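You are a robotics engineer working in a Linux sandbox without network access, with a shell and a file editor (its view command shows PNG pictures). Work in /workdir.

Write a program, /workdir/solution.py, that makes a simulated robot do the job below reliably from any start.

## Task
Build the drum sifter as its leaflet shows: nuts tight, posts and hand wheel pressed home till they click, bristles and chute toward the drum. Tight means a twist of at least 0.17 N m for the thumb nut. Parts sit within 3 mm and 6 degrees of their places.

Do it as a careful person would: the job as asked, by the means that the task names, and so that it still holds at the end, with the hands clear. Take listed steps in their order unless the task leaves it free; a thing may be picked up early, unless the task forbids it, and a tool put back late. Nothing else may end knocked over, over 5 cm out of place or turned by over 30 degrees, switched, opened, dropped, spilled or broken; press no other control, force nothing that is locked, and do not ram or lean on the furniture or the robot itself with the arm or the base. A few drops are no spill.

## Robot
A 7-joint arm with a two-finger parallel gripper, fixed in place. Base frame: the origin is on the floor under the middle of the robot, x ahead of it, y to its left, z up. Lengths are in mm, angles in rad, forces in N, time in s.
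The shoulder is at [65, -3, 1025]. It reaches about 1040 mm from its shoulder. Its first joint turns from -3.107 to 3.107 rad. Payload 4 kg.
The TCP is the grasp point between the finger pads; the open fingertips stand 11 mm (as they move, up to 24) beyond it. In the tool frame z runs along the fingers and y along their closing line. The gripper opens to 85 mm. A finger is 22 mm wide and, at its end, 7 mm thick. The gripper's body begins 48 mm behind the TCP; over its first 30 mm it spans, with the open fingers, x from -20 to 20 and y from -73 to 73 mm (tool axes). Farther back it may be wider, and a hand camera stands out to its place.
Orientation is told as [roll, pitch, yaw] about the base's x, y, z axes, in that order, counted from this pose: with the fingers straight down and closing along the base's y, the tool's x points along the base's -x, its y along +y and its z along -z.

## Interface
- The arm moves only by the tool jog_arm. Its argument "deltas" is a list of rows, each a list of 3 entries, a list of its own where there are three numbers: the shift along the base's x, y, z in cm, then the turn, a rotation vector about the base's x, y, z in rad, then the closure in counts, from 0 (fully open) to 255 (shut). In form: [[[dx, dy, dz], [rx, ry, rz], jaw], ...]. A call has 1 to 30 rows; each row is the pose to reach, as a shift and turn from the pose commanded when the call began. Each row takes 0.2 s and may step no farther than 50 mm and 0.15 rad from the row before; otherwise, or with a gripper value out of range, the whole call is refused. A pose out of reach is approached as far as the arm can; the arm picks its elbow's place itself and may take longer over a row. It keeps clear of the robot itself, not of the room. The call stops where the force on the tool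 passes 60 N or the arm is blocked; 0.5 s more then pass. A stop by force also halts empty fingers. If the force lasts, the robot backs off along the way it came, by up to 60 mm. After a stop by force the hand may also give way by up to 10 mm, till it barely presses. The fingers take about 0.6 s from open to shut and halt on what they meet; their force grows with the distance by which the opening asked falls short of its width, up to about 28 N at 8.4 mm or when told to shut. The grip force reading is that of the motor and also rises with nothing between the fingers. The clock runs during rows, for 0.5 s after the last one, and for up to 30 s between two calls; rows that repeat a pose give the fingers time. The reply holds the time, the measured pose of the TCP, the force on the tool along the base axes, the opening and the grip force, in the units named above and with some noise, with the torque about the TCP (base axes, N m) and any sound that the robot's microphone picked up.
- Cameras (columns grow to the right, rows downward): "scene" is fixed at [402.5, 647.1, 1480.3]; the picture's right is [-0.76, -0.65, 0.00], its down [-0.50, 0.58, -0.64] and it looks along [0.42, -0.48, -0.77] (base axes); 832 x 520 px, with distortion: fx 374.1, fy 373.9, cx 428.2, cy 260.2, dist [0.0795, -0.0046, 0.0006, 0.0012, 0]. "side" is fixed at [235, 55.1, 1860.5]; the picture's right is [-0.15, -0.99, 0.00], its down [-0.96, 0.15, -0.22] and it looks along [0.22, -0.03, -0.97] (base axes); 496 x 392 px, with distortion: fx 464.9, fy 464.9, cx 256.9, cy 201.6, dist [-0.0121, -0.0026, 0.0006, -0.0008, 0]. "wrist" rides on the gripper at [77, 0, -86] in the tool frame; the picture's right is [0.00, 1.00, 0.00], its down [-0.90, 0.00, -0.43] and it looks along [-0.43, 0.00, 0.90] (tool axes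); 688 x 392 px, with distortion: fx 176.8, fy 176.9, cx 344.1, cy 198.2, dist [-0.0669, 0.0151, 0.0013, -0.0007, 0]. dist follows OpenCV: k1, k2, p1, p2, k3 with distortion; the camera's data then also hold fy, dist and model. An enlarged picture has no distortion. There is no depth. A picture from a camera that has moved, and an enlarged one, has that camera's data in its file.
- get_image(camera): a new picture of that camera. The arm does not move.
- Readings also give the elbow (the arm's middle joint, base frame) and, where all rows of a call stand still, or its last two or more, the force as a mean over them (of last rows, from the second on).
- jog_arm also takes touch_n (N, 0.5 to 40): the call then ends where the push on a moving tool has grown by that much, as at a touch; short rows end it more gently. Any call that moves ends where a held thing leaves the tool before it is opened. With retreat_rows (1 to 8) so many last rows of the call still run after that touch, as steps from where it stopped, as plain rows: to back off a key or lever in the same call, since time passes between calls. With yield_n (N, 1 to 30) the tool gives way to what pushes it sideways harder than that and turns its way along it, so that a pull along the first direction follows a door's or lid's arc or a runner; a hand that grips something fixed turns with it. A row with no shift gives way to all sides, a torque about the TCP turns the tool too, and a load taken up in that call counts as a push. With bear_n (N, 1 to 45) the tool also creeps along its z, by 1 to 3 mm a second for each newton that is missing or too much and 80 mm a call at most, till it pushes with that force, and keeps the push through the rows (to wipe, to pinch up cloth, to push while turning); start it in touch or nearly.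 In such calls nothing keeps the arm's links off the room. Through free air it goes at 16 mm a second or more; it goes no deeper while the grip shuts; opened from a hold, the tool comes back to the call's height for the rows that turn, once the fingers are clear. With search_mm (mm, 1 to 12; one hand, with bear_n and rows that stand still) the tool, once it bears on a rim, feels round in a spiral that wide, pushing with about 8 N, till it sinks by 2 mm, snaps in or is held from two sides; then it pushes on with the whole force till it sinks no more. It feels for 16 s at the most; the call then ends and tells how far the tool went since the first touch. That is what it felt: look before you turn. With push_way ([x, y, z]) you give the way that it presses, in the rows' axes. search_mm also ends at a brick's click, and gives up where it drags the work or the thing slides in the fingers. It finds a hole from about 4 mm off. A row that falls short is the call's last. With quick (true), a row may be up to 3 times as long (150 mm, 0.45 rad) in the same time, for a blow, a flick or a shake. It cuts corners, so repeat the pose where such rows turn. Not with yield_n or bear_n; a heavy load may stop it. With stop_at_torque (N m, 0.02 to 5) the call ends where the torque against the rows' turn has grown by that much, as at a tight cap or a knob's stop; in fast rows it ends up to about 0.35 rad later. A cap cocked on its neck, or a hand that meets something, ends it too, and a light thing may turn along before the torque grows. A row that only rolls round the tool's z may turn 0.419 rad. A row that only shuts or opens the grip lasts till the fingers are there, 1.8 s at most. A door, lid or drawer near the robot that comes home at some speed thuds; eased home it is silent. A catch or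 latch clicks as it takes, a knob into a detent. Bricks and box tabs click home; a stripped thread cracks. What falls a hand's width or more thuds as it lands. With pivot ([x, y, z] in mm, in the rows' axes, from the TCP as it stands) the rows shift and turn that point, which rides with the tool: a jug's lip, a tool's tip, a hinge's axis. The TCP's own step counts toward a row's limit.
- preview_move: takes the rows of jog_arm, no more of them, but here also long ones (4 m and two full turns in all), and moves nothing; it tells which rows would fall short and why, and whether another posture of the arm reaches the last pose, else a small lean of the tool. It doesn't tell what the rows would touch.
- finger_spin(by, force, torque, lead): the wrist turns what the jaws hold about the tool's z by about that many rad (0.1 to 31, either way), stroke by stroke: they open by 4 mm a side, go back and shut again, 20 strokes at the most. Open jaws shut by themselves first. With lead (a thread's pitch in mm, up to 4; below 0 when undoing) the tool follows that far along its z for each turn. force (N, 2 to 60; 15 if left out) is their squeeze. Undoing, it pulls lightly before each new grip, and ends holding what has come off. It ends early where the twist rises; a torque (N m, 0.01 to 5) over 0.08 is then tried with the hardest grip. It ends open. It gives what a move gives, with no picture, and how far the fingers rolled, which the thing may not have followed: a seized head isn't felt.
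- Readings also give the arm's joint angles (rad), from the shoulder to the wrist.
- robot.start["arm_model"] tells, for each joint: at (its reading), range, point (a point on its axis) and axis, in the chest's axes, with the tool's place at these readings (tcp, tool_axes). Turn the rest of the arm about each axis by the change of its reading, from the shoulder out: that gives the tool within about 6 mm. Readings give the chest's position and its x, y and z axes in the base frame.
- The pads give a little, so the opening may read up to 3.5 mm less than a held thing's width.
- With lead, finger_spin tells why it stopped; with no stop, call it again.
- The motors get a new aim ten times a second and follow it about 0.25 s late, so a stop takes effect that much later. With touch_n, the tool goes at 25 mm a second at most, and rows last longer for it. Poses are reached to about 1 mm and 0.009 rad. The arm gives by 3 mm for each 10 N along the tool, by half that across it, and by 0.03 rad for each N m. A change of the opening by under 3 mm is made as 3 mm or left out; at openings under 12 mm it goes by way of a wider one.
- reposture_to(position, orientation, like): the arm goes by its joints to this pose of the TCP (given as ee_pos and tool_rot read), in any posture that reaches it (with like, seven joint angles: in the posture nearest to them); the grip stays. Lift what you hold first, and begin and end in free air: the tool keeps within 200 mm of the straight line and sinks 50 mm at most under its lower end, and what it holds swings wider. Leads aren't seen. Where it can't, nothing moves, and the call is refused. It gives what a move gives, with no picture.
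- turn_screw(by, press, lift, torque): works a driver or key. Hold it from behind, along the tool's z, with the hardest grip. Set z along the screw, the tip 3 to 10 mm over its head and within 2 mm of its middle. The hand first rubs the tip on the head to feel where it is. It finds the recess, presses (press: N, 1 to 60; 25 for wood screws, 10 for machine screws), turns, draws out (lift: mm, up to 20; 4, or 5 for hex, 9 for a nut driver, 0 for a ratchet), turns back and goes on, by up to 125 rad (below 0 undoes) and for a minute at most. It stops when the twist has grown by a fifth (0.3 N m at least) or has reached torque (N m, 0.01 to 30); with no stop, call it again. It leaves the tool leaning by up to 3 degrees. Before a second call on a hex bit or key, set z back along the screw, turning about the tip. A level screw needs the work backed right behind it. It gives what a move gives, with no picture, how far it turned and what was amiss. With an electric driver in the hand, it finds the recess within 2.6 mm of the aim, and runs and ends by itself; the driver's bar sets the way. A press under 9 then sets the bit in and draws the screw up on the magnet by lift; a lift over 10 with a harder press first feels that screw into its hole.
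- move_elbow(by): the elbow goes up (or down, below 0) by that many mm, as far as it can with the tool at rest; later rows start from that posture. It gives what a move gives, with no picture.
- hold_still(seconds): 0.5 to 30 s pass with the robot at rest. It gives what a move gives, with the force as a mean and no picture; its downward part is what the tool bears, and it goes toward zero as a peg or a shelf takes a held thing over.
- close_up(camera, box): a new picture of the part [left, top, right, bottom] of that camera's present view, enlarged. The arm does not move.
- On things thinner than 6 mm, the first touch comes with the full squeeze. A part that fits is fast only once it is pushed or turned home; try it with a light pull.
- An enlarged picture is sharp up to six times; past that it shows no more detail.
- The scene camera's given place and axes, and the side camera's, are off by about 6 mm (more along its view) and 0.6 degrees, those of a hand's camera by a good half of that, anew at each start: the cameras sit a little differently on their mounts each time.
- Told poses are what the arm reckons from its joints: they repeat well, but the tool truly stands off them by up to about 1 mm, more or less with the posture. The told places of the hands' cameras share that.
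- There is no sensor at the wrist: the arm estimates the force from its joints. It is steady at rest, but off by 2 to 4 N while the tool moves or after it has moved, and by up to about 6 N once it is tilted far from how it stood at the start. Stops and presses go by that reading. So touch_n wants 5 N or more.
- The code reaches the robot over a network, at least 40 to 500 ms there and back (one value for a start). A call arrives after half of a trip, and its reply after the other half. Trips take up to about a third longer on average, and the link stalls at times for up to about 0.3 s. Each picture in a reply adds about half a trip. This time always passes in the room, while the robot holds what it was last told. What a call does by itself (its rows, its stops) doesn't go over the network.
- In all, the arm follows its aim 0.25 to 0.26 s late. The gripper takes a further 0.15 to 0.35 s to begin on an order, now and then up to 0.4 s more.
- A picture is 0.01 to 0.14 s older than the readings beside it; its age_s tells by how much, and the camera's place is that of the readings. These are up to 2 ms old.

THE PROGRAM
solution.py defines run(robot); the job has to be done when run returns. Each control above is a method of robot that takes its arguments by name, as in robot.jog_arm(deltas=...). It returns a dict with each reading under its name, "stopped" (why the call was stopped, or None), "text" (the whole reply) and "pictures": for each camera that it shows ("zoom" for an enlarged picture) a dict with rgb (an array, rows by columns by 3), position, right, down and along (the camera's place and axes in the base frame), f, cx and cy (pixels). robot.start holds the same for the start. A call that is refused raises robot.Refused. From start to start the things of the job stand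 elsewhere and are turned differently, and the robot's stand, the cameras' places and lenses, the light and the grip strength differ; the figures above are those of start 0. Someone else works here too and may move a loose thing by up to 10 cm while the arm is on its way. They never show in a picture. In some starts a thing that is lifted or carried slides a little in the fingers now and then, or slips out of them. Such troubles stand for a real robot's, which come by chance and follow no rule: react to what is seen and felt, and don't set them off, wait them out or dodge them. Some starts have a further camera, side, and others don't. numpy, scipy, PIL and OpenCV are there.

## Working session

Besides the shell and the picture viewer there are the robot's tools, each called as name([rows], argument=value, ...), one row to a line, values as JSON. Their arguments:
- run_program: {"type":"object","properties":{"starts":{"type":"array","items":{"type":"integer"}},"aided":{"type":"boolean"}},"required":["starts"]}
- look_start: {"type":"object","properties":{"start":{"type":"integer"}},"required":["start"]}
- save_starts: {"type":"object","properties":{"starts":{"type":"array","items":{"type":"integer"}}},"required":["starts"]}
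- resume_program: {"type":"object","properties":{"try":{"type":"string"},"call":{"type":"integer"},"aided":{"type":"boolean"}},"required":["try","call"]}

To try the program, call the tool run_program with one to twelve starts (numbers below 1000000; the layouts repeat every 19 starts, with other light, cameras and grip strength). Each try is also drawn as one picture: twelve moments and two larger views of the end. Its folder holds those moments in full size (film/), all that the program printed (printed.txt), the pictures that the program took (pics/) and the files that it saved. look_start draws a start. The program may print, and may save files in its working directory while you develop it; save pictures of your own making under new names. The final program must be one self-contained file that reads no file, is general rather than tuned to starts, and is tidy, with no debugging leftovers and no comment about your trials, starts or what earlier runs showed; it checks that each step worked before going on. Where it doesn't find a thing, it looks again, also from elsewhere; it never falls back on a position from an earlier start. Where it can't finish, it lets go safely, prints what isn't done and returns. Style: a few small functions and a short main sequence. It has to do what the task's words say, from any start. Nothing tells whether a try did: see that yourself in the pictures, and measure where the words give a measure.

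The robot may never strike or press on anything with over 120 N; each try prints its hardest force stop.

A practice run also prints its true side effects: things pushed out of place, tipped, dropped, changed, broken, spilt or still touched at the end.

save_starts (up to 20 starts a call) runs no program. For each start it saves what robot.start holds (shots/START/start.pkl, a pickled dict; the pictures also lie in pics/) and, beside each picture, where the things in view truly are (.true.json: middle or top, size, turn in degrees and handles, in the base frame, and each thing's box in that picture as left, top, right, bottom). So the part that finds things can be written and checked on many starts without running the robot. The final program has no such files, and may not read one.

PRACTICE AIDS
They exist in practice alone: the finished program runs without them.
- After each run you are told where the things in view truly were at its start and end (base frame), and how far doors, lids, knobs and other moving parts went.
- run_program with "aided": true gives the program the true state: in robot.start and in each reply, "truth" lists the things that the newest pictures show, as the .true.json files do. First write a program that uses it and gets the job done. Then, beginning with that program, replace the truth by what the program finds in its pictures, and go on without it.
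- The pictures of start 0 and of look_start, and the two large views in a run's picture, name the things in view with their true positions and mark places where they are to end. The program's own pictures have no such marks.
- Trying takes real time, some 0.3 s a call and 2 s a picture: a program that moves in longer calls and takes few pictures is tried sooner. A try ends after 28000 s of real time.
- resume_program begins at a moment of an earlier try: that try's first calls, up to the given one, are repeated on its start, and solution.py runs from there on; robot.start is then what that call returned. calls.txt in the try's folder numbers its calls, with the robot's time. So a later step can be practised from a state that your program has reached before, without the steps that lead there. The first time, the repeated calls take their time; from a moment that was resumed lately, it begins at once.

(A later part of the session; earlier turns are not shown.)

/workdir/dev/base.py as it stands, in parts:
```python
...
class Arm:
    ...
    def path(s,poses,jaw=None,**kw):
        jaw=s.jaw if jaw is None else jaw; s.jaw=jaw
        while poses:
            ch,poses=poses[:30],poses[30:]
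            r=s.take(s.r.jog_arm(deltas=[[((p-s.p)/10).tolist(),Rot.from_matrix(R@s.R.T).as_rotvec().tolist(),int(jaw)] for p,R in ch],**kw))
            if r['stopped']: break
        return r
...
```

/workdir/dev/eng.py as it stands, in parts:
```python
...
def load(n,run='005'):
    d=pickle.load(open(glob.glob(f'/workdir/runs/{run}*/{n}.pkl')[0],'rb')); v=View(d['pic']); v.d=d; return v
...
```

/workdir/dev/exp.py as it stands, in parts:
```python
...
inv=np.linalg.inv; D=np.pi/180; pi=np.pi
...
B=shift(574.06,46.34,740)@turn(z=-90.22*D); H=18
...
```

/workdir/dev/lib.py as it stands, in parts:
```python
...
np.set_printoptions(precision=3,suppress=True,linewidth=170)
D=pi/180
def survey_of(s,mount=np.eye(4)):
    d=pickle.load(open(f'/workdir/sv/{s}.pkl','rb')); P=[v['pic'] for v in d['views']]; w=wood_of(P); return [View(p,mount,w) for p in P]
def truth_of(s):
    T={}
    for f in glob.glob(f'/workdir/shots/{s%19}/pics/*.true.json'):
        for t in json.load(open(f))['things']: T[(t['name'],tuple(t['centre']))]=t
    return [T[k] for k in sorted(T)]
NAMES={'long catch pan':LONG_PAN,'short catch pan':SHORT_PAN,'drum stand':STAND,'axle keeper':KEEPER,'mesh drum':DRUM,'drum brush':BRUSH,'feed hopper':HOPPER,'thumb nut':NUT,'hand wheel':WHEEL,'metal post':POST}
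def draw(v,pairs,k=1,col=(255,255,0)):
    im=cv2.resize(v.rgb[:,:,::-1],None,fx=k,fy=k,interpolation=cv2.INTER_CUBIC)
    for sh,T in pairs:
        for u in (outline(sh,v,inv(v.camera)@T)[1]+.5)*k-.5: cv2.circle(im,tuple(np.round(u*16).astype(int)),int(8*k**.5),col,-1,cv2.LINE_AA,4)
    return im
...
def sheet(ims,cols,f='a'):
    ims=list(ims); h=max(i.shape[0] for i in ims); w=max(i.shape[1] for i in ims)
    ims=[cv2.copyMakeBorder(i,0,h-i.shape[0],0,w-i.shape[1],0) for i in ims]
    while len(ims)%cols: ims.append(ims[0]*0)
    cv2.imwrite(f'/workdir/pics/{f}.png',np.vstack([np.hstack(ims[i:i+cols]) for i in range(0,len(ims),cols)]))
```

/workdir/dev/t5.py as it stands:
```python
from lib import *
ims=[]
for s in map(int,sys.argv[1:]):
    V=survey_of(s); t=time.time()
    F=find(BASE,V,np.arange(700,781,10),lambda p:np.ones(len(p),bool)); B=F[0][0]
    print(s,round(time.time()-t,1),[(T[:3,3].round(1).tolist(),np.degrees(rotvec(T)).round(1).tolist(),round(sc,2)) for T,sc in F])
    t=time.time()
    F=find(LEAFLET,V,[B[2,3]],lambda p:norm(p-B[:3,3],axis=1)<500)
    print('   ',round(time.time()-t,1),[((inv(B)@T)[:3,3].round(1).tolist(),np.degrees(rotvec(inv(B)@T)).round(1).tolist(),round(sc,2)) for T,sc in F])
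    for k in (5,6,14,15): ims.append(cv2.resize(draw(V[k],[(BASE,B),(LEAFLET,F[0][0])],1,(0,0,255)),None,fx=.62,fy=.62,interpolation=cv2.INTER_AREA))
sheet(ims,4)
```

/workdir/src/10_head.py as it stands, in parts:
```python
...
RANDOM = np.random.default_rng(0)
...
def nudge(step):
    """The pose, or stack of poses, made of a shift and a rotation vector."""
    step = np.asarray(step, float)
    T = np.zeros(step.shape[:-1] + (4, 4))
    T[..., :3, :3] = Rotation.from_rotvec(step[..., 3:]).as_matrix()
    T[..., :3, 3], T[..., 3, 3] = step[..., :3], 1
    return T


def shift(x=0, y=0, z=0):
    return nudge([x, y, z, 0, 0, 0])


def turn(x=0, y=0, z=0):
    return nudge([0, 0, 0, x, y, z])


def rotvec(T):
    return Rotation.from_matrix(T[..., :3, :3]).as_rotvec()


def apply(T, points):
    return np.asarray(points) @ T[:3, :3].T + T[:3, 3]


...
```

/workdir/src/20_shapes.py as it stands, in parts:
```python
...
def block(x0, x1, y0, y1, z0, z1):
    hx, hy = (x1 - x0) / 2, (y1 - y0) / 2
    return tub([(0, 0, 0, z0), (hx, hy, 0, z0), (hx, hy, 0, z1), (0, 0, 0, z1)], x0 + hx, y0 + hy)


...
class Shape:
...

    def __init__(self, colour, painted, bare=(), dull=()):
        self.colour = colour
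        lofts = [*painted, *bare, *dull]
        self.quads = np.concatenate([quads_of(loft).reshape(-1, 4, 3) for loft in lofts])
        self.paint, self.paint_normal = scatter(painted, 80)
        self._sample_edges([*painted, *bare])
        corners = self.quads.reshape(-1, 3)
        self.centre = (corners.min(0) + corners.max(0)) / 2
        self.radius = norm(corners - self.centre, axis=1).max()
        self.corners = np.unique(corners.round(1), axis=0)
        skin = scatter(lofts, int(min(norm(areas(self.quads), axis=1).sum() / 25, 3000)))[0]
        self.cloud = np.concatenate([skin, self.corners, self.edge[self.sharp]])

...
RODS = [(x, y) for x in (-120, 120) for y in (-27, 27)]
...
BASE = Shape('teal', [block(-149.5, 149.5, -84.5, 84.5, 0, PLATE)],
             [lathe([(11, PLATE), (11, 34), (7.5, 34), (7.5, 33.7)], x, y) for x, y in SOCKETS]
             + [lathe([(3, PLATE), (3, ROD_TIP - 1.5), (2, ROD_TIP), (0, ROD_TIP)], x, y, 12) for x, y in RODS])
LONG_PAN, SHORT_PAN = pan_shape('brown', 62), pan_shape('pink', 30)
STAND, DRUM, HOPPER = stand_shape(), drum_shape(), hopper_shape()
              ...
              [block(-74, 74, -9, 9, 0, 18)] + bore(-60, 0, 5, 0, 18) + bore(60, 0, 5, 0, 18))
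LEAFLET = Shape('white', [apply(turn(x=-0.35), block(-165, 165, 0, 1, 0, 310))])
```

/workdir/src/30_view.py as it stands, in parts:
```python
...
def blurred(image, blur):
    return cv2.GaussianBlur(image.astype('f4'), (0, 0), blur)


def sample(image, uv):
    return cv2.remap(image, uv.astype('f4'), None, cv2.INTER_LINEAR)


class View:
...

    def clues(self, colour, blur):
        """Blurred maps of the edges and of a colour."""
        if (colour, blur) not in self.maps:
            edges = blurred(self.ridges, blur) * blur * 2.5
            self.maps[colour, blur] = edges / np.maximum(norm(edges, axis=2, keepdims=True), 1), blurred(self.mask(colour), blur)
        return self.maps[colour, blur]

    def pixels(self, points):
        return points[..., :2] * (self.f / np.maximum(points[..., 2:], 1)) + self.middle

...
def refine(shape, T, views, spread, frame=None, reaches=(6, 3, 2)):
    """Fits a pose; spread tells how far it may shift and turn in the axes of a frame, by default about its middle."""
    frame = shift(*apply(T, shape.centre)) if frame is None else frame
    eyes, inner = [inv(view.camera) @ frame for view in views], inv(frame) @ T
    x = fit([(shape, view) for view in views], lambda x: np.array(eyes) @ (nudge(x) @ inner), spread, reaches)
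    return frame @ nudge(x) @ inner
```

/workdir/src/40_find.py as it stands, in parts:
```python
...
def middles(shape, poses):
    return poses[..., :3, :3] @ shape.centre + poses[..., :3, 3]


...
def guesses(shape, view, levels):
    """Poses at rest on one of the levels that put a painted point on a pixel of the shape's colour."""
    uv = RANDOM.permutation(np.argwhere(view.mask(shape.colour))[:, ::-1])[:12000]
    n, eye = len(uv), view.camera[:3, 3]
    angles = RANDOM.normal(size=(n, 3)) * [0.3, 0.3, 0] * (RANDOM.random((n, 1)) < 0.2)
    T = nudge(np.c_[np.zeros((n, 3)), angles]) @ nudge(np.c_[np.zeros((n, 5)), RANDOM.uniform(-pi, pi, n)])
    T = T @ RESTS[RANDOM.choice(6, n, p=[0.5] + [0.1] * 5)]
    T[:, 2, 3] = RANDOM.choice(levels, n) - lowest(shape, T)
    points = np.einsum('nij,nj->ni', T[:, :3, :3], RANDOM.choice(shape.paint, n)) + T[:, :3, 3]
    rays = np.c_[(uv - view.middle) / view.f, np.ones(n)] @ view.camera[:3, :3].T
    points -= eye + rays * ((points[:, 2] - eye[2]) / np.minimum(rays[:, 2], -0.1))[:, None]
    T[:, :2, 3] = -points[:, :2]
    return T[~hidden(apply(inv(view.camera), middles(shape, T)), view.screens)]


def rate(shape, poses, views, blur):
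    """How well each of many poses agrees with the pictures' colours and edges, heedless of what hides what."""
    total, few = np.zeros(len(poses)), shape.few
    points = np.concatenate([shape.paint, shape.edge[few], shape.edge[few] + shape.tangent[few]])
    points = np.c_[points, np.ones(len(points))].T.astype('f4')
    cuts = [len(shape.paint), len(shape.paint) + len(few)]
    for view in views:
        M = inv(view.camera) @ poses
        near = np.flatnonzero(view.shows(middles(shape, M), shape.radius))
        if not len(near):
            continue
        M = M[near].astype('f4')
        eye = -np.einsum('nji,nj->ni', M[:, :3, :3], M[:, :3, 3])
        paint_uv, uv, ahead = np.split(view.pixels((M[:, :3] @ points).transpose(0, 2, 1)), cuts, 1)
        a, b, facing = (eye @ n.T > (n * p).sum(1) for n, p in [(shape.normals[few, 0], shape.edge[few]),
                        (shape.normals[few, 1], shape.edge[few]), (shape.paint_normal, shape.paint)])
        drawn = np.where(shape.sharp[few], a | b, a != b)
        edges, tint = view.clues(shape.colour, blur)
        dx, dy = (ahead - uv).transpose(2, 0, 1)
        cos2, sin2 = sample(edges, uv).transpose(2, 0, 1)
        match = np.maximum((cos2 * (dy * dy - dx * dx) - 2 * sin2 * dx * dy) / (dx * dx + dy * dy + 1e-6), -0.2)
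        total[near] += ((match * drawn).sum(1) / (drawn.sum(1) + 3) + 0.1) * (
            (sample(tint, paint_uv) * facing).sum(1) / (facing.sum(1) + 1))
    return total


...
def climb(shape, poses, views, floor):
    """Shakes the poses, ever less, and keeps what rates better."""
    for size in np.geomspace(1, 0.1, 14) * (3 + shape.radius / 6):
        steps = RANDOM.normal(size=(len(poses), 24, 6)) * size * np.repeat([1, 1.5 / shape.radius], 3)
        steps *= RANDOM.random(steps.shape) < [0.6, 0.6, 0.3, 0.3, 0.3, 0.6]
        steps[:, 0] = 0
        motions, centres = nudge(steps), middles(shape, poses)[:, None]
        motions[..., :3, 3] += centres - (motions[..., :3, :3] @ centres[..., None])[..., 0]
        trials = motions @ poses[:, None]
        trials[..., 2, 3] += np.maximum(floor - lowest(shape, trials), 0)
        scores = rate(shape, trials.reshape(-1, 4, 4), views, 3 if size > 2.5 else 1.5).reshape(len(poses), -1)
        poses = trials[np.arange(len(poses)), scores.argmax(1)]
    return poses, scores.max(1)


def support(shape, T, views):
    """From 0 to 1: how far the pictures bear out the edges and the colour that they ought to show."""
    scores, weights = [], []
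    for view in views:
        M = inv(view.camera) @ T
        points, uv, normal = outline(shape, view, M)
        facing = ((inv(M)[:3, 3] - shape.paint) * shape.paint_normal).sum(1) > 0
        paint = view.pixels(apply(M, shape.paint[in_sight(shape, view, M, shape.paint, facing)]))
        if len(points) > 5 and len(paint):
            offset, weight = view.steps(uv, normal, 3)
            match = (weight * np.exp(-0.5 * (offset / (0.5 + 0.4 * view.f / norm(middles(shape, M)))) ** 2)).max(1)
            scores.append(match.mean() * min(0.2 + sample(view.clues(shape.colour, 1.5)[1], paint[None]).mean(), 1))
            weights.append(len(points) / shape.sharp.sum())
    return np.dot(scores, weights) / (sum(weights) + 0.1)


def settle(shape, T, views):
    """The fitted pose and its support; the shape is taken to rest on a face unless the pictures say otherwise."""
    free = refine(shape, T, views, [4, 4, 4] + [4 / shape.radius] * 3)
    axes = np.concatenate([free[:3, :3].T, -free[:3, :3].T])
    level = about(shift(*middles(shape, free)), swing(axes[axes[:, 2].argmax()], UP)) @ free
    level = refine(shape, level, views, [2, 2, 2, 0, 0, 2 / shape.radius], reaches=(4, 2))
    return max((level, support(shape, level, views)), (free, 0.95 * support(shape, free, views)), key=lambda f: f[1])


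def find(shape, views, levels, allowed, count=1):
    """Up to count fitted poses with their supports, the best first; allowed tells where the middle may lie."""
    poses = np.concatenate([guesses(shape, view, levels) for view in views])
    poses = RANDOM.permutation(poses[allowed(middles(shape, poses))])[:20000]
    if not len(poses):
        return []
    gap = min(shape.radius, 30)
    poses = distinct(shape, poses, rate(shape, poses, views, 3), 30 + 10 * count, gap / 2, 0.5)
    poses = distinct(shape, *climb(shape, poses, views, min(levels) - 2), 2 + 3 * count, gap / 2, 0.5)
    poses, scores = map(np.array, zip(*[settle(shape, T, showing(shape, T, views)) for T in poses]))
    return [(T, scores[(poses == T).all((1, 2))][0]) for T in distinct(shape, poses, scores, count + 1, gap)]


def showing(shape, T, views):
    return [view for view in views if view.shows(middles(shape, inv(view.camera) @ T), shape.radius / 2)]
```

View /workdir/pics/a.png

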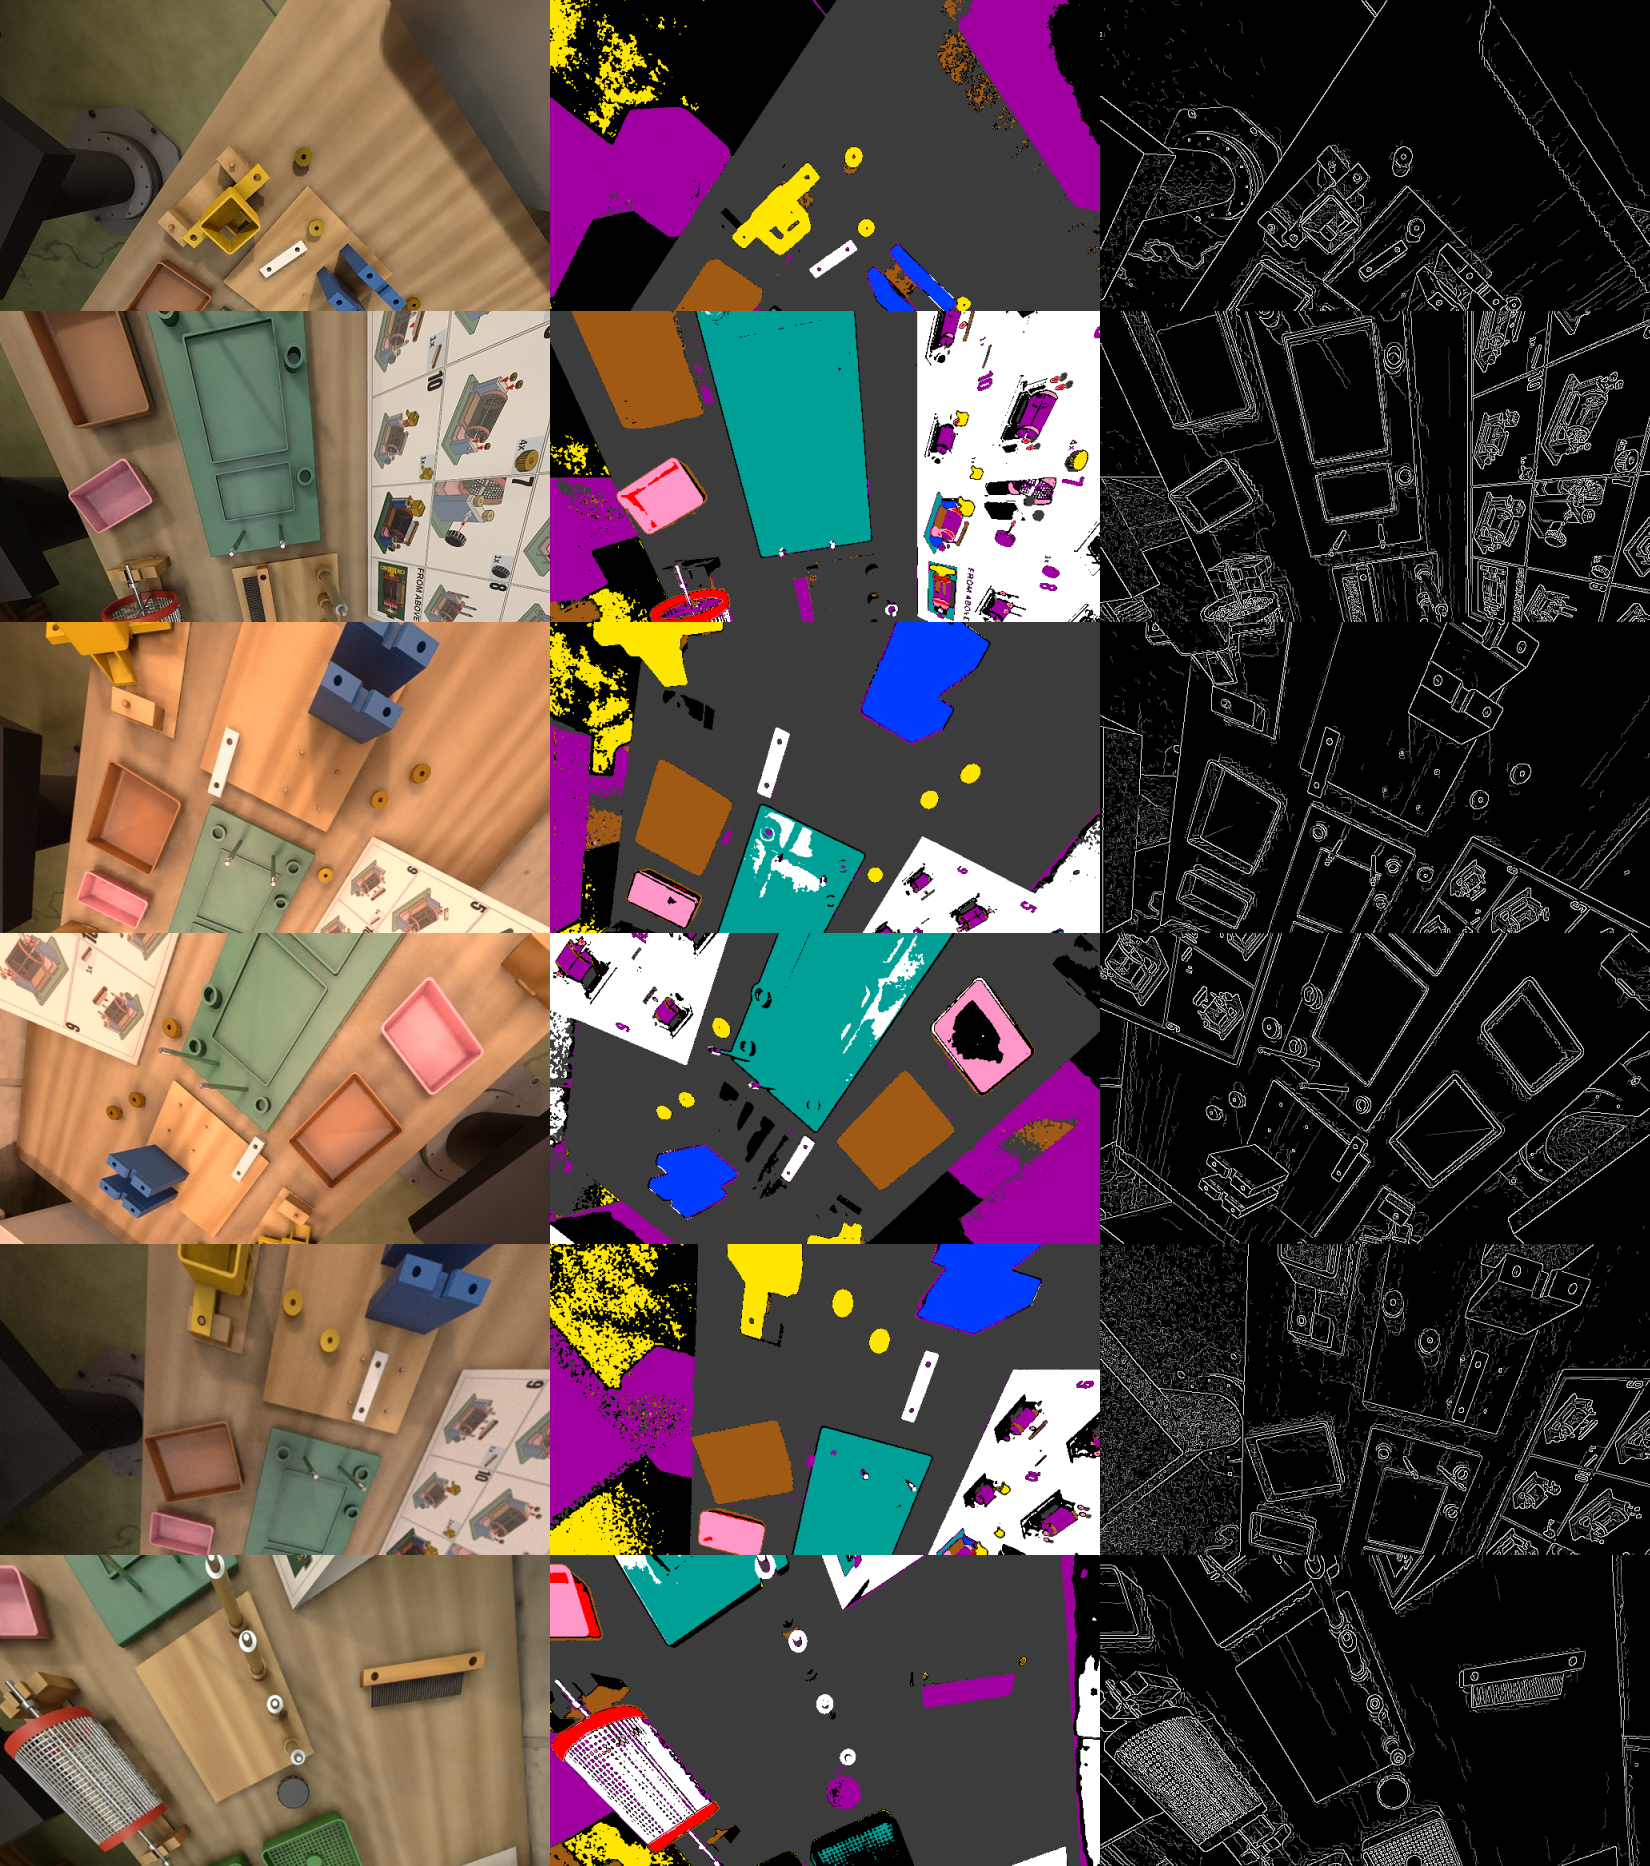

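```bash
cd /workdir; python3 - <<'E'
p='src/10_head.py'; s=open(p).read()
s=s.replace("T[..., :3, :3] = Rotation.from_rotvec(step[..., 3:]).as_matrix()","T.reshape(-1, 4, 4)[:, :3, :3] = Rotation.from_rotvec(step[..., 3:].reshape(-1, 3)).as_matrix()")
open(p,'w').write(s)
p='src/20_shapes.py'; s=open(p).read()
s=s.replace("def __init__(self, colour, painted, bare=(), dull=()):\n        self.colour = colour","def __init__(self, colour, painted, bare=(), dull=(), tips=True):\n        self.colour, self.tips = colour, tips")
s=s.replace("for x, y in RODS])\n","for x, y in RODS],\n             tips=False)\n").replace("0, 310))])","0, 310))], tips=False)")
open(p,'w').write(s)
p='src/40_find.py'; s=open(p).read()
s=s.replace("(RANDOM.random((n, 1)) < 0.2)","(RANDOM.random((n, 1)) < 0.2 * shape.tips)")
s=s.replace("RESTS[RANDOM.choice(6, n, p=[0.5] + [0.1] * 5)]","RESTS[RANDOM.choice(6, n, p=[0.5] + [0.1] * 5) * shape.tips]")
s=s.replace("[0.6, 0.6, 0.3, 0.3, 0.3, 0.6]","[0.6, 0.6, 0.3, 0.3 * shape.tips, 0.3 * shape.tips, 0.6]")
s=s.replace("[4 / shape.radius] * 3)","[4 / shape.radius * shape.tips] * 2 + [4 / shape.radius])")
open(p,'w').write(s)
p='dev/lib.py'; s=open(p).read()
s=s.replace("D=pi/180\n","D=pi/180\nimport os\nif os.path.exists('/workdir/pics/a.png'): os.remove('/workdir/pics/a.png')\n"); open(p,'w').write(s)
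E
cd dev; python3 t5.py 0 1 6
```

```text
0 3.8 [([575.3, 51.8, 742.3], [0.0, 0.0, -89.8], np.float64(0.37)), ([588.3, 54.8, 698.6], [0.0, -0.0, -93.4], np.float64(0.22))]
    2.7 [([54.6, 174.4, -0.4], [0.0, 0.0, -179.3], np.float64(0.34)), ([88.7, 167.7, -0.6], [0.0, -0.0, -178.6], np.float64(0.28))]
1 3.6 [([517.8, 194.1, 732.2], [0.0, 0.0, -90.2], np.float64(0.39)), ([522.0, 139.5, 745.2], [0.0, -0.0, -90.0], np.float64(0.16))]
    2.8 [([54.4, 143.6, 2.5], [0.0, -0.0, 0.8], np.float64(0.27)), ([45.2, 214.9, 3.6], [-0.0, -0.0, 178.4], np.float64(0.26))]
6 3.5 [([526.7, 95.5, 730.0], [-0.0, 0.0, -90.3], np.float64(0.49)), ([525.4, 48.2, 732.1], [0.0, -0.0, -90.1], np.float64(0.19))]
    3.1 [([-35.6, 154.3, 4.0], [0.0, 0.0, 0.0], np.float64(0.5)), ([39.6, 157.8, -2.2], [0.0, 0.0, 1.2], np.float64(0.37))]
```

View /workdir/pics/a.png

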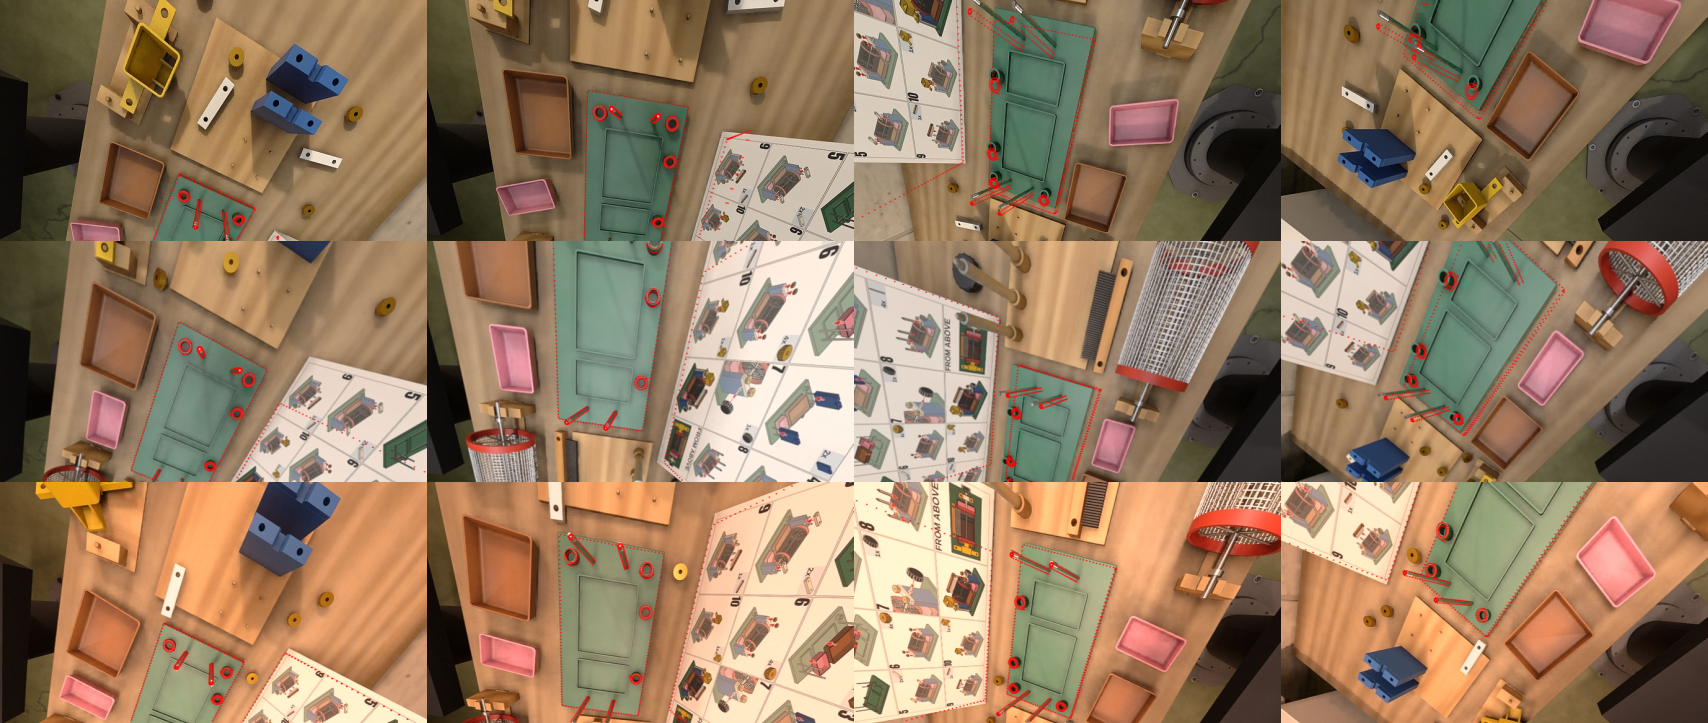

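```bash
cd /workdir; cat >> src/40_find.py <<'E'


def calibrate(base, views):
    """The error of the camera's told place, and the base's pose, at which all the views agree on the base."""
    eyes = inv([view.told for view in views])

    def place(x):
        return inv(nudge(x[:6])) @ eyes @ base @ nudge([*x[6:9], 0, 0, x[9]])
    x = fit([(BASE, view) for view in views], place, [3] * 3 + [0.006] * 3 + [8] * 3 + [0.02], (20, 14, 9, 6, 3, 2))
    return nudge(x[:6]), base @ nudge([*x[6:9], 0, 0, x[9]])
E
cd dev; cat > t6.py <<'E'
from lib import *
out={}
for s in range(19):
    V=survey_of(s); t=time.time()
    F=find(BASE,V,np.arange(700,781,10),lambda p:np.ones(len(p),bool)); B=F[0][0]
    vs=showing(BASE,B,V); m,B=calibrate(B,vs)
    for v in V: v.camera=v.told@m
    print(s,round(time.time()-t,1),len(vs),round(F[0][1],2),round(support(BASE,B,vs),2),round(support(BASE,settle(BASE,B@turn(z=pi),vs)[0],vs),2),B[:3,3].round(1),np.degrees(rotvec(B))[2].round(2),m[:3,3].round(1),(rotvec(m)*1000).round(1))
    out[s]=(m,B)
pickle.dump(out,open('cal.pkl','wb'))
E
python3 t6.py
```

```text
0 4.0 7 0.37 0.75 0.5 [575.4  45.6 738.7] -90.13 [-2.2  1.5  4.9] [-7.9  5.9  1.9]
1 3.7 6 0.39 0.66 0.45 [523.9 194.7 731.5] -90.03 [5.3 0.4 2.9] [0.  0.9 1.3]
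2 3.5 7 0.44 0.63 0.46 [375.7 438.1 734.8] -44.97 [ 0.7 -4.   4.8] [ 0.2  5.9 -1.6]
3 3.7 6 0.42 0.75 0.5 [577.2 145.7 736.2] -89.95 [ 2.6 -0.9  4.4] [-4.6  3.   1. ]
4 3.7 6 0.51 0.71 0.48 [576.  146.7 734.2] -89.93 [-0.6 -0.2  0.6] [6.3 2.8 1.8]
5 4.4 7 0.53 0.71 0.48 [525.4  -5.3 735.4] -90.11 [ 0.2  0.  -4. ] [0.6 1.5 0.1]
6 3.9 7 0.49 0.65 0.45 [525.7  95.1 733.4] -90.07 [-3.1 -2.2  0.4] [-7.3  4.5  0.2]
7 4.0 7 0.42 0.73 0.48 [525.9  93.6 735. ] -90.05 [-4.2  0.7  2.3] [-1.8  0.4  3.8]
8 4.0 7 0.33 0.61 0.43 [526.   93.5 741.4] -90.06 [-3.2 -0.1 -7.5] [-3.7 -3.9 -2.1]
9 4.0 7 0.5 0.71 0.49 [525.1 145.5 738.3] -90.06 [-0.3 -1.7 -0.8] [-8.1 -0.7 -5.5]
10 4.3 6 0.44 0.74 0.49 [575.1 146.1 738.3] -89.96 [ 1.  -1.  11.2] [-0.9 -8.8 -2.1]
11 3.8 7 0.44 0.63 0.46 [575.   46.5 740.2] -90.08 [-3.2  2.1  0.9] [1.4 3.  6.1]
12 4.1 7 0.42 0.71 0.48 [527.1 143.1 735.8] -90.23 [-2.3  1.5  5.2] [-5.9 -0.1  1.6]
13 4.2 7 0.46 0.69 0.48 [526.2  44.  735.1] -89.97 [-1.4 -0.6 -0.2] [ 2.3  1.9 -3.8]
14 5.0 9 0.53 0.76 0.5 [576.3 146.6 735.4] -89.95 [1.5 1.4 2.3] [0.5 0.5 6.3]
15 4.5 6 0.43 0.63 0.44 [526.3  96.1 733.8] -89.91 [-1.7  1.2 -0.3] [-2.5  0.1 -1.8]
16 3.7 5 0.36 0.65 0.47 [445.3 440.2 733.7] -44.99 [-3.2 -4.  -0.1] [-4.8 -5.8 -0.9]
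17 3.9 7 0.35 0.69 0.48 [574.4  45.6 734.8] -89.97 [-3.1 -5.1 -4.1] [ 2.8  8.1 -0.6]
18 4.0 7 0.54 0.72 0.51 [375.3 437.1 738.2] -44.96 [-1.2 -1.9  2. ] [3.6 3.  5.8]
```

```bash
cd /workdir/dev; cat > t7.py <<'E'
from lib import *
from scipy.optimize import least_squares
# leaflet corners in scene pictures (start 0, 2, 7, 9)
C={0:[(449,266),(528,190),(512,84),(402,153)],2:[(289,231),(409,262),(431,155),(305,129)],7:[(410,222),(469,320),(549,229),(456,136)],9:[(1206-832,249),(1327-832,204),(1307-832,92),(1155-832,128)]}
cal=pickle.load(open('cal.pkl','rb'))
for s,uv in C.items():
    p=pickle.load(open(f'/workdir/sv/{s}.pkl','rb'))['start']['pictures']['scene']
    R=np.array([p['right'],p['down'],p['along']]); K=np.array([[p['f'],0,p['cx']],[0,p['fy'],p['cy']],[0,0,1]])
    n=cv2.undistortPoints(np.array(uv,'f8')[:,None],K,np.array(p['dist']))[:,0]; B=cal[s][1].copy(); B[2,3]=740
    def r(x):
        P=apply(B@shift(x[0],x[1])@turn(z=x[2])@turn(x=-x[3]),[(-x[4]/2,0,0),(x[4]/2,0,0),(x[4]/2,0,x[5]),(-x[4]/2,0,x[5])])
        c=(P-p['position'])@R.T; return ((c[:,:2]/c[:,2:]-n)*p['f']).ravel()
    o=least_squares(r,[0,160,0,.35,330,310]); print(s,o.x,np.abs(o.fun).max().round(1))
E
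python3 t7.py
```

```text
0 [ 75.84  179.448  -0.004   0.441 395.342 304.714] 2.3
2 [  1.641 142.086   0.067   0.552 411.721 306.209] 1.2
7 [  4.767 158.02    0.001   0.544 410.883 299.871] 1.0
9 [  6.779 108.639   0.024   0.561 408.061 302.726] 3.1
```

```bash
cd /workdir; sed -i 's/apply(turn(x=-0.35), block(-165, 165, 0, 1, 0, 310))/apply(turn(x=-0.53), block(-205, 205, 0, 1, 0, 303))/' src/20_shapes.py; cd dev; cat > t5.py <<'E'
from lib import *
ims=[]; cal=pickle.load(open('cal.pkl','rb'))
for s in range(19):
    m,B=cal[s]; V=survey_of(s,m); t=time.time()
    F=find(LEAFLET,V,[B[2,3]],lambda p:norm(p-B[:3,3],axis=1)<500); L=F[0][0]
    L2=refine(LEAFLET,L,V,[5,5,1,.05,0,.02],frame=L,reaches=(20,10,5,2))
    print(s,round(time.time()-t,1),[((inv(B)@T)[:3,3].round(1).tolist(),np.degrees(rotvec(inv(B)@T)).round(1).tolist(),round(float(sc),2)) for T,sc in F[:1]+[(L2,support(LEAFLET,L2,V))]])
    if s in (0,3,9):
      for k in (6,8,14,15): ims.append(cv2.resize(draw(V[k],[(BASE,B),(LEAFLET,L2)],1,(0,0,255)),None,fx=.55,fy=.55,interpolation=cv2.INTER_AREA))
sheet(ims,4)
E
python3 t5.py
```

```text
0 3.6 [([92.5, 157.9, 5.5], [-0.0, -0.0, 0.3], 0.75), ([92.6, 158.1, 5.3], [0.7, 0.0, 0.3], 0.75)]
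1 3.7 [([14.7, 135.1, 5.0], [0.0, -0.0, -2.3], 0.74), ([14.7, 135.1, 5.1], [0.3, -0.0, -2.3], 0.77)]
2 3.6 [([9.7, 153.5, 5.5], [0.0, -0.0, 0.7], 0.71), ([9.7, 153.7, 5.3], [0.5, 0.0, 0.7], 0.73)]
3 3.5 [([13.4, 152.5, 6.1], [0.0, -0.0, -1.2], 0.68), ([13.5, 152.8, 5.5], [1.1, -0.0, -1.2], 0.74)]
4 3.4 [([22.9, 236.3, 0.9], [0.0, -0.0, 168.0], 0.22), ([23.4, 236.1, 0.7], [0.0, 0.0, 167.5], 0.2)]
5 3.4 [([-71.6, 137.9, 7.1], [-0.0, -0.0, 5.9], 0.65), ([-71.3, 138.3, 6.2], [0.6, 0.0, 6.0], 0.68)]
6 3.5 [([-3.5, 156.2, -3.3], [0.0, 0.0, -0.9], 0.44), ([-3.3, 156.8, -4.0], [0.5, -0.0, -0.8], 0.44)]
7 3.6 [([5.3, 152.2, 6.2], [0.0, 0.0, -0.1], 0.68), ([5.3, 152.6, 5.3], [0.9, -0.0, 0.0], 0.71)]
8 3.9 [([-25.6, 140.9, 7.7], [-0.0, -0.0, -2.6], 0.7), ([-25.4, 141.3, 6.6], [0.8, -0.0, -2.5], 0.73)]
9 3.5 [([5.0, 117.5, 5.5], [0.0, 0.0, 2.2], 0.77), ([3.0, 117.7, 4.9], [-5.7, -0.1, 2.3], 0.59)]
10 3.5 [([2.1, 158.4, 5.0], [-0.0, -0.0, 0.3], 0.79), ([2.0, 158.5, 4.9], [0.4, 0.0, 0.3], 0.79)]
11 3.3 [([-7.5, 145.0, 7.1], [0.0, -0.0, 1.3], 0.69), ([-7.1, 145.4, 6.6], [0.5, 0.0, 1.4], 0.71)]
12 3.3 [([13.3, 138.0, 6.2], [0.0, -0.0, 3.5], 0.66), ([13.4, 138.4, 5.4], [1.1, 0.0, 3.6], 0.71)]
13 3.5 [([13.7, 155.7, 5.9], [0.0, 0.0, 0.0], 0.66), ([14.0, 156.2, 5.1], [0.9, 0.0, 0.1], 0.72)]
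14 4.8 [([48.0, 179.0, -1.3], [-0.0, 0.0, -96.3], 0.24), ([46.7, 176.4, -1.4], [-1.2, 1.4, -97.1], 0.18)]
15 3.7 [([11.8, 148.4, 6.4], [0.0, 0.0, -0.3], 0.64), ([12.1, 148.8, 5.4], [0.6, -0.0, -0.2], 0.66)]
16 3.6 [([-60.5, 162.6, -3.1], [-0.0, -0.0, -178.4], 0.29), ([-59.8, 156.7, -2.6], [0.0, -1.4, -178.6], 0.22)]
17 3.4 [([102.0, 245.6, 1.9], [-0.0, -0.0, 179.9], 0.22), ([106.7, 251.0, 1.8], [-0.0, -1.6, 178.9], 0.21)]
18 3.5 [([-7.8, 148.9, 2.9], [-0.0, -0.0, -0.9], 0.51), ([-14.8, 148.2, 4.1], [1.0, -0.0, -1.0], 0.76)]
```

View /workdir/pics/a.png

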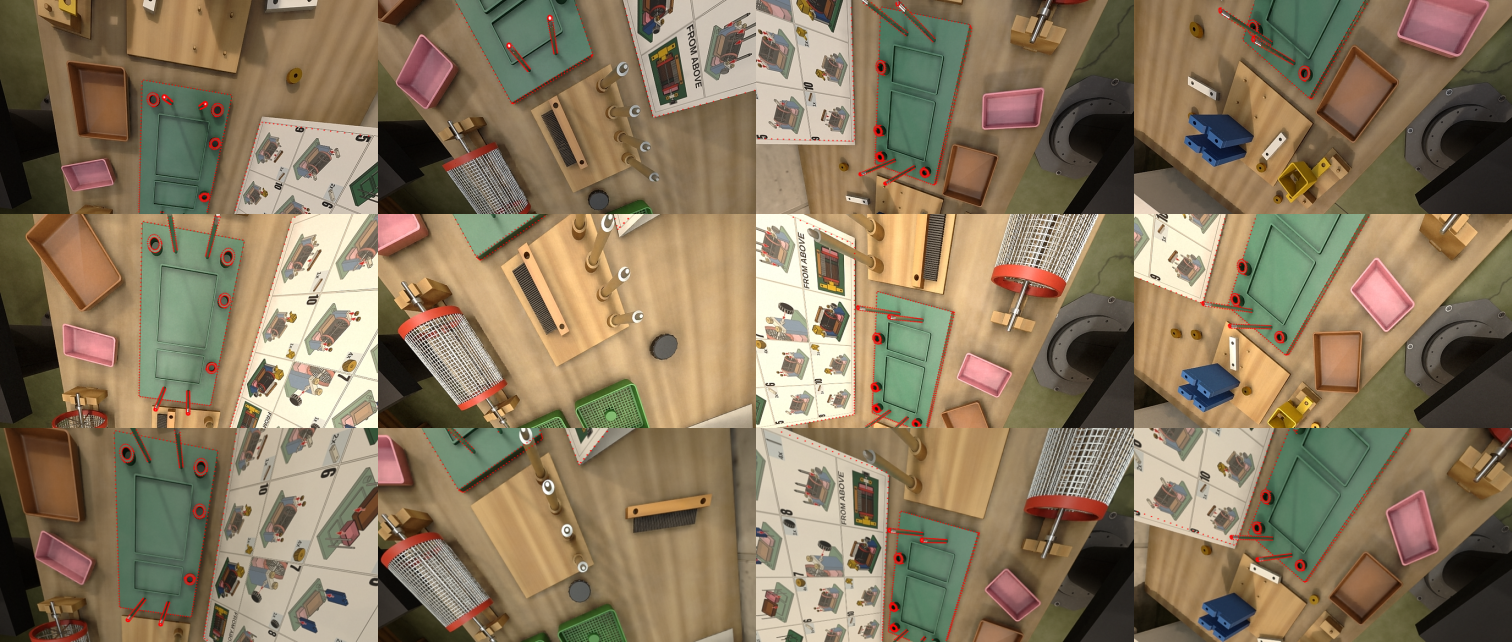

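```bash
cd /workdir; python3 - <<'E'
p='src/20_shapes.py'; s=open(p).read()
s=s.replace("apply(turn(x=-0.53), block(-205, 205, 0, 1, 0, 303))","apply(turn(x=-pi / 6), block(-210, 210, 0, 1, 0, 297))")
open(p,'w').write(s)
p='src/40_find.py'; s=open(p).read()
s=s.replace("""        total[near] += ((match * drawn).sum(1) / (drawn.sum(1) + 3) + 0.1) * (
            (sample(tint, paint_uv) * facing).sum(1) / (facing.sum(1) + 1))""","""        total[near] += ((match * drawn).sum(1) / (drawn.sum(1) + 3) + 0.03 * blur ** 2) * (
            (sample(tint, paint_uv) * facing).sum(1) / (facing.sum(1) + 1)) ** 1.5""")
s=s.replace("poses[allowed(middles(shape, poses))]","poses[allowed(poses)]").replace("allowed tells where the middle may lie","allowed tells which poses to try")
open(p,'w').write(s)
E
cd dev; cat > t8.py <<'E'
from lib import *
cal=pickle.load(open('cal.pkl','rb')); res={}
ORDER=[('mesh drum',1),('drum stand',2),('feed hopper',1),('long catch pan',1),('short catch pan',1),('metal post',4),('drum brush',1),('axle keeper',2),('hand wheel',1),('thumb nut',4)]
for s in map(int,sys.argv[1:]):
    m,B=cal[s]; V=survey_of(s,m); t=time.time(); z=B[2,3]+2
    def screen(sh,T):
        for v in V: v.screens=np.concatenate([v.screens,apply(inv(v.camera)@T,sh.quads)])
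    screen(BASE,B)
    F=find(LEAFLET,V,[z],lambda T:(norm(T[:,:3,3]-B[:3,3],axis=1)<400)&(T[:,:3,1]@B[:3,1]>.95)); L=F[0][0]; screen(LEAFLET,L)
    line='%d L%.2f %s'%(s,F[0][1],(inv(B)@L)[:2,3].round()); TR=truth_of(s); res[s]=[(BASE,B),(LEAFLET,L)]; res[s]=[('BASE',B),('LEAFLET',L)]
    for n,c in ORDER:
        sh=NAMES[n]
        def ok(T):
            p=apply(inv(B),middles(sh,T)); return (abs(p[:,0])<650)&(abs(p[:,1])<350)
        F=find(sh,V,[z,z+9],ok,c); line+=' |'+n.split()[-1][:4]
        for k,(T,sc) in enumerate(F):
            e=min(norm(middles(sh,T)-t['centre']) for t in TR if t['name']==n)
            line+=(' ' if k<c else ' /')+'%d'%(sc*100)+('' if e<9 or k>=c else '!%d'%e)
            if k<c: screen(sh,T); res[s].append((n,T))
    print(line,round(time.time()-t),flush=True)
    pickle.dump(res[s],open(f'/tmp/found{s}.pkl','wb'))
E
export OMP_NUM_THREADS=1 OPENBLAS_NUM_THREADS=1; (python3 t8.py 0 1 4 > /tmp/o1 & python3 t8.py 8 14 16 > /tmp/o2; wait); cat /tmp/o1 /tmp/o2
```

```text
8 L0.72 [-31. 141.] |drum 48 |stan 51 48 |hopp 60 |pan 46 |pan 52 |post 8!400 0!221 |brus 28!419 /24 |keep 51!295 17!522 /12 |whee 46 /30 |nut 72 65 38!105 36!91 /32 35
14 L0.85 [  0. 153.] |drum 57 |stan 64!9 50 |hopp 37 |pan 65 |pan 68 |post 37!237 33!126 28!170 21!395 /11 |brus 52!147 /29 |keep 59!365 52!334 /51 |whee 54 /19 |nut 70 70 44!103 39!739 /33 32
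16 L0.73 [-68. 151.] |drum 52 |stan 56 48 |hopp 66 /30 |pan 62 |pan 63 |post 33!239 32!326 21!202 12!383 /0 |brus 54 /24 |keep 22!533 9!518 |whee 49 /19 |nut 72 69 68 66!61 /57 30Traceback (most recent call last):
  File "/workdir/dev/t8.py", line 1, in <module>
    from lib import *
  File "/workdir/dev/lib.py", line 6, in <module>
    if os.path.exists('/workdir/pics/a.png'): os.remove('/workdir/pics/a.png')
                                              ~~~~~~~~~^^^^^^^^^^^^^^^^^^^^^^^
FileNotFoundError: [Errno 2] No such file or directory: '/workdir/pics/a.png'
```

```bash
cd /workdir; python3 - <<'E'
p='dev/lib.py'; s=open(p).read()
s=s.replace("if os.path.exists('/workdir/pics/a.png'): os.remove('/workdir/pics/a.png')","os.system('rm -f /workdir/pics/a.png')"); open(p,'w').write(s)
p='src/30_view.py'; s=open(p).read()
old=s[s.index('    def clues('):s.index('    def pixels(')]
new='''    def spots(self, shape):
        """The shape's colour, counting less amid a patch that is too large for the shape."""
        mask = self.mask(shape.colour).astype('f4')
        return mask * np.clip(1.4 - 1.6 * cv2.blur(mask, (int(np.ptp(shape.paint, axis=0).max() * self.f / 170),) * 2), 0.03, 1)

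    def clues(self, shape, blur):
        """Blurred maps of the edges and of the shape's colour."""
        if (shape, blur) not in self.maps:
            edges = blurred(self.ridges, blur) * blur * 2.5
            self.maps[shape, blur] = edges / np.maximum(norm(edges, axis=2, keepdims=True), 1), blurred(self.spots(shape), blur)
        return self.maps[shape, blur]

'''
s=s.replace(old,new); open(p,'w').write(s)
p='src/40_find.py'; s=open(p).read()
s=s.replace("view.clues(shape.colour, blur)","view.clues(shape, blur)").replace("view.clues(shape.colour, 1.5)[1]","view.clues(shape, 1.5)[1]")
s=s.replace("np.argwhere(view.mask(shape.colour))","np.argwhere(view.spots(shape) ** 2 > RANDOM.random(view.rgb.shape[:2]))")
s=s.replace("    poses, scores = map(np.array, zip(*[settle(shape, T, showing(shape, T, views)) for T in poses]))\n","    poses, scores = map(np.array, zip(*[settle(shape, T, showing(shape, T, views)) for T in poses]))\n    for view in views:\n        view.maps.clear()\n")
open(p,'w').write(s)
E
cd dev; export OMP_NUM_THREADS=1 OPENBLAS_NUM_THREADS=1; (python3 t8.py 0 1 4 > /tmp/o1 & python3 t8.py 8 14 16 > /tmp/o2; wait); cat /tmp/o1 /tmp/o2
```

```text
0 L0.75 [ 87. 158.] |drum 63 |stan 68 61 |hopp 68 /32 |pan 63 |pan 69 |post 50!99 28!479 25!137 23!129 /11 |brus 61 /35 |keep 72 58!440 /46 |whee 50 /37 |nut 76 72 69 35
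1 L0.71 [ 10. 135.] |drum 51 |stan 52 52!9 /20 |hopp 66 |pan 59 |pan 62 |post 57!100 53!51 50!111 23!157 /21 |brus 54!10 /30 |keep 42!735 21!757 |whee 43 /27 |nut 73 70 67 39
4 L0.70 [ 17. 146.] |drum 48!25 |stan 54 50 |hopp 71 /34 |pan 60 |pan 66 |post 29!142 23!392 20!154 19!223 /19 |brus 56 /37 |keep 65 50!415 /46 |whee 44 /31 |nut 74 73 38
8 L0.64 [-31. 141.] |drum 48 |stan 49 46 |hopp 60 |pan 45 |pan 51 |post 41!101 31!375 27!375 23!336 /22 |brus 54 /32 |keep 60 47!312 /11 |whee 46 |nut 70 65 64 39
14 L0.83 [  0. 153.] |drum 57 |stan 64!9 38!11 /17 |hopp 67 /25 |pan 62 |pan 67 |post 59 58!48 55!98 54 /34 |brus 52!147 |keep 52!381 |whee 54 |nut 75 68 68 41
16 L0.72 [-68. 151.] |drum 52 |stan 56 47 |hopp 66 /32 |pan 61 |pan 62 |post 54!99 52!49 52 31!471 /27 |brus 55 /24 |keep 52!339 44 |whee 47 /26 |nut 70 67 67 57 34
```

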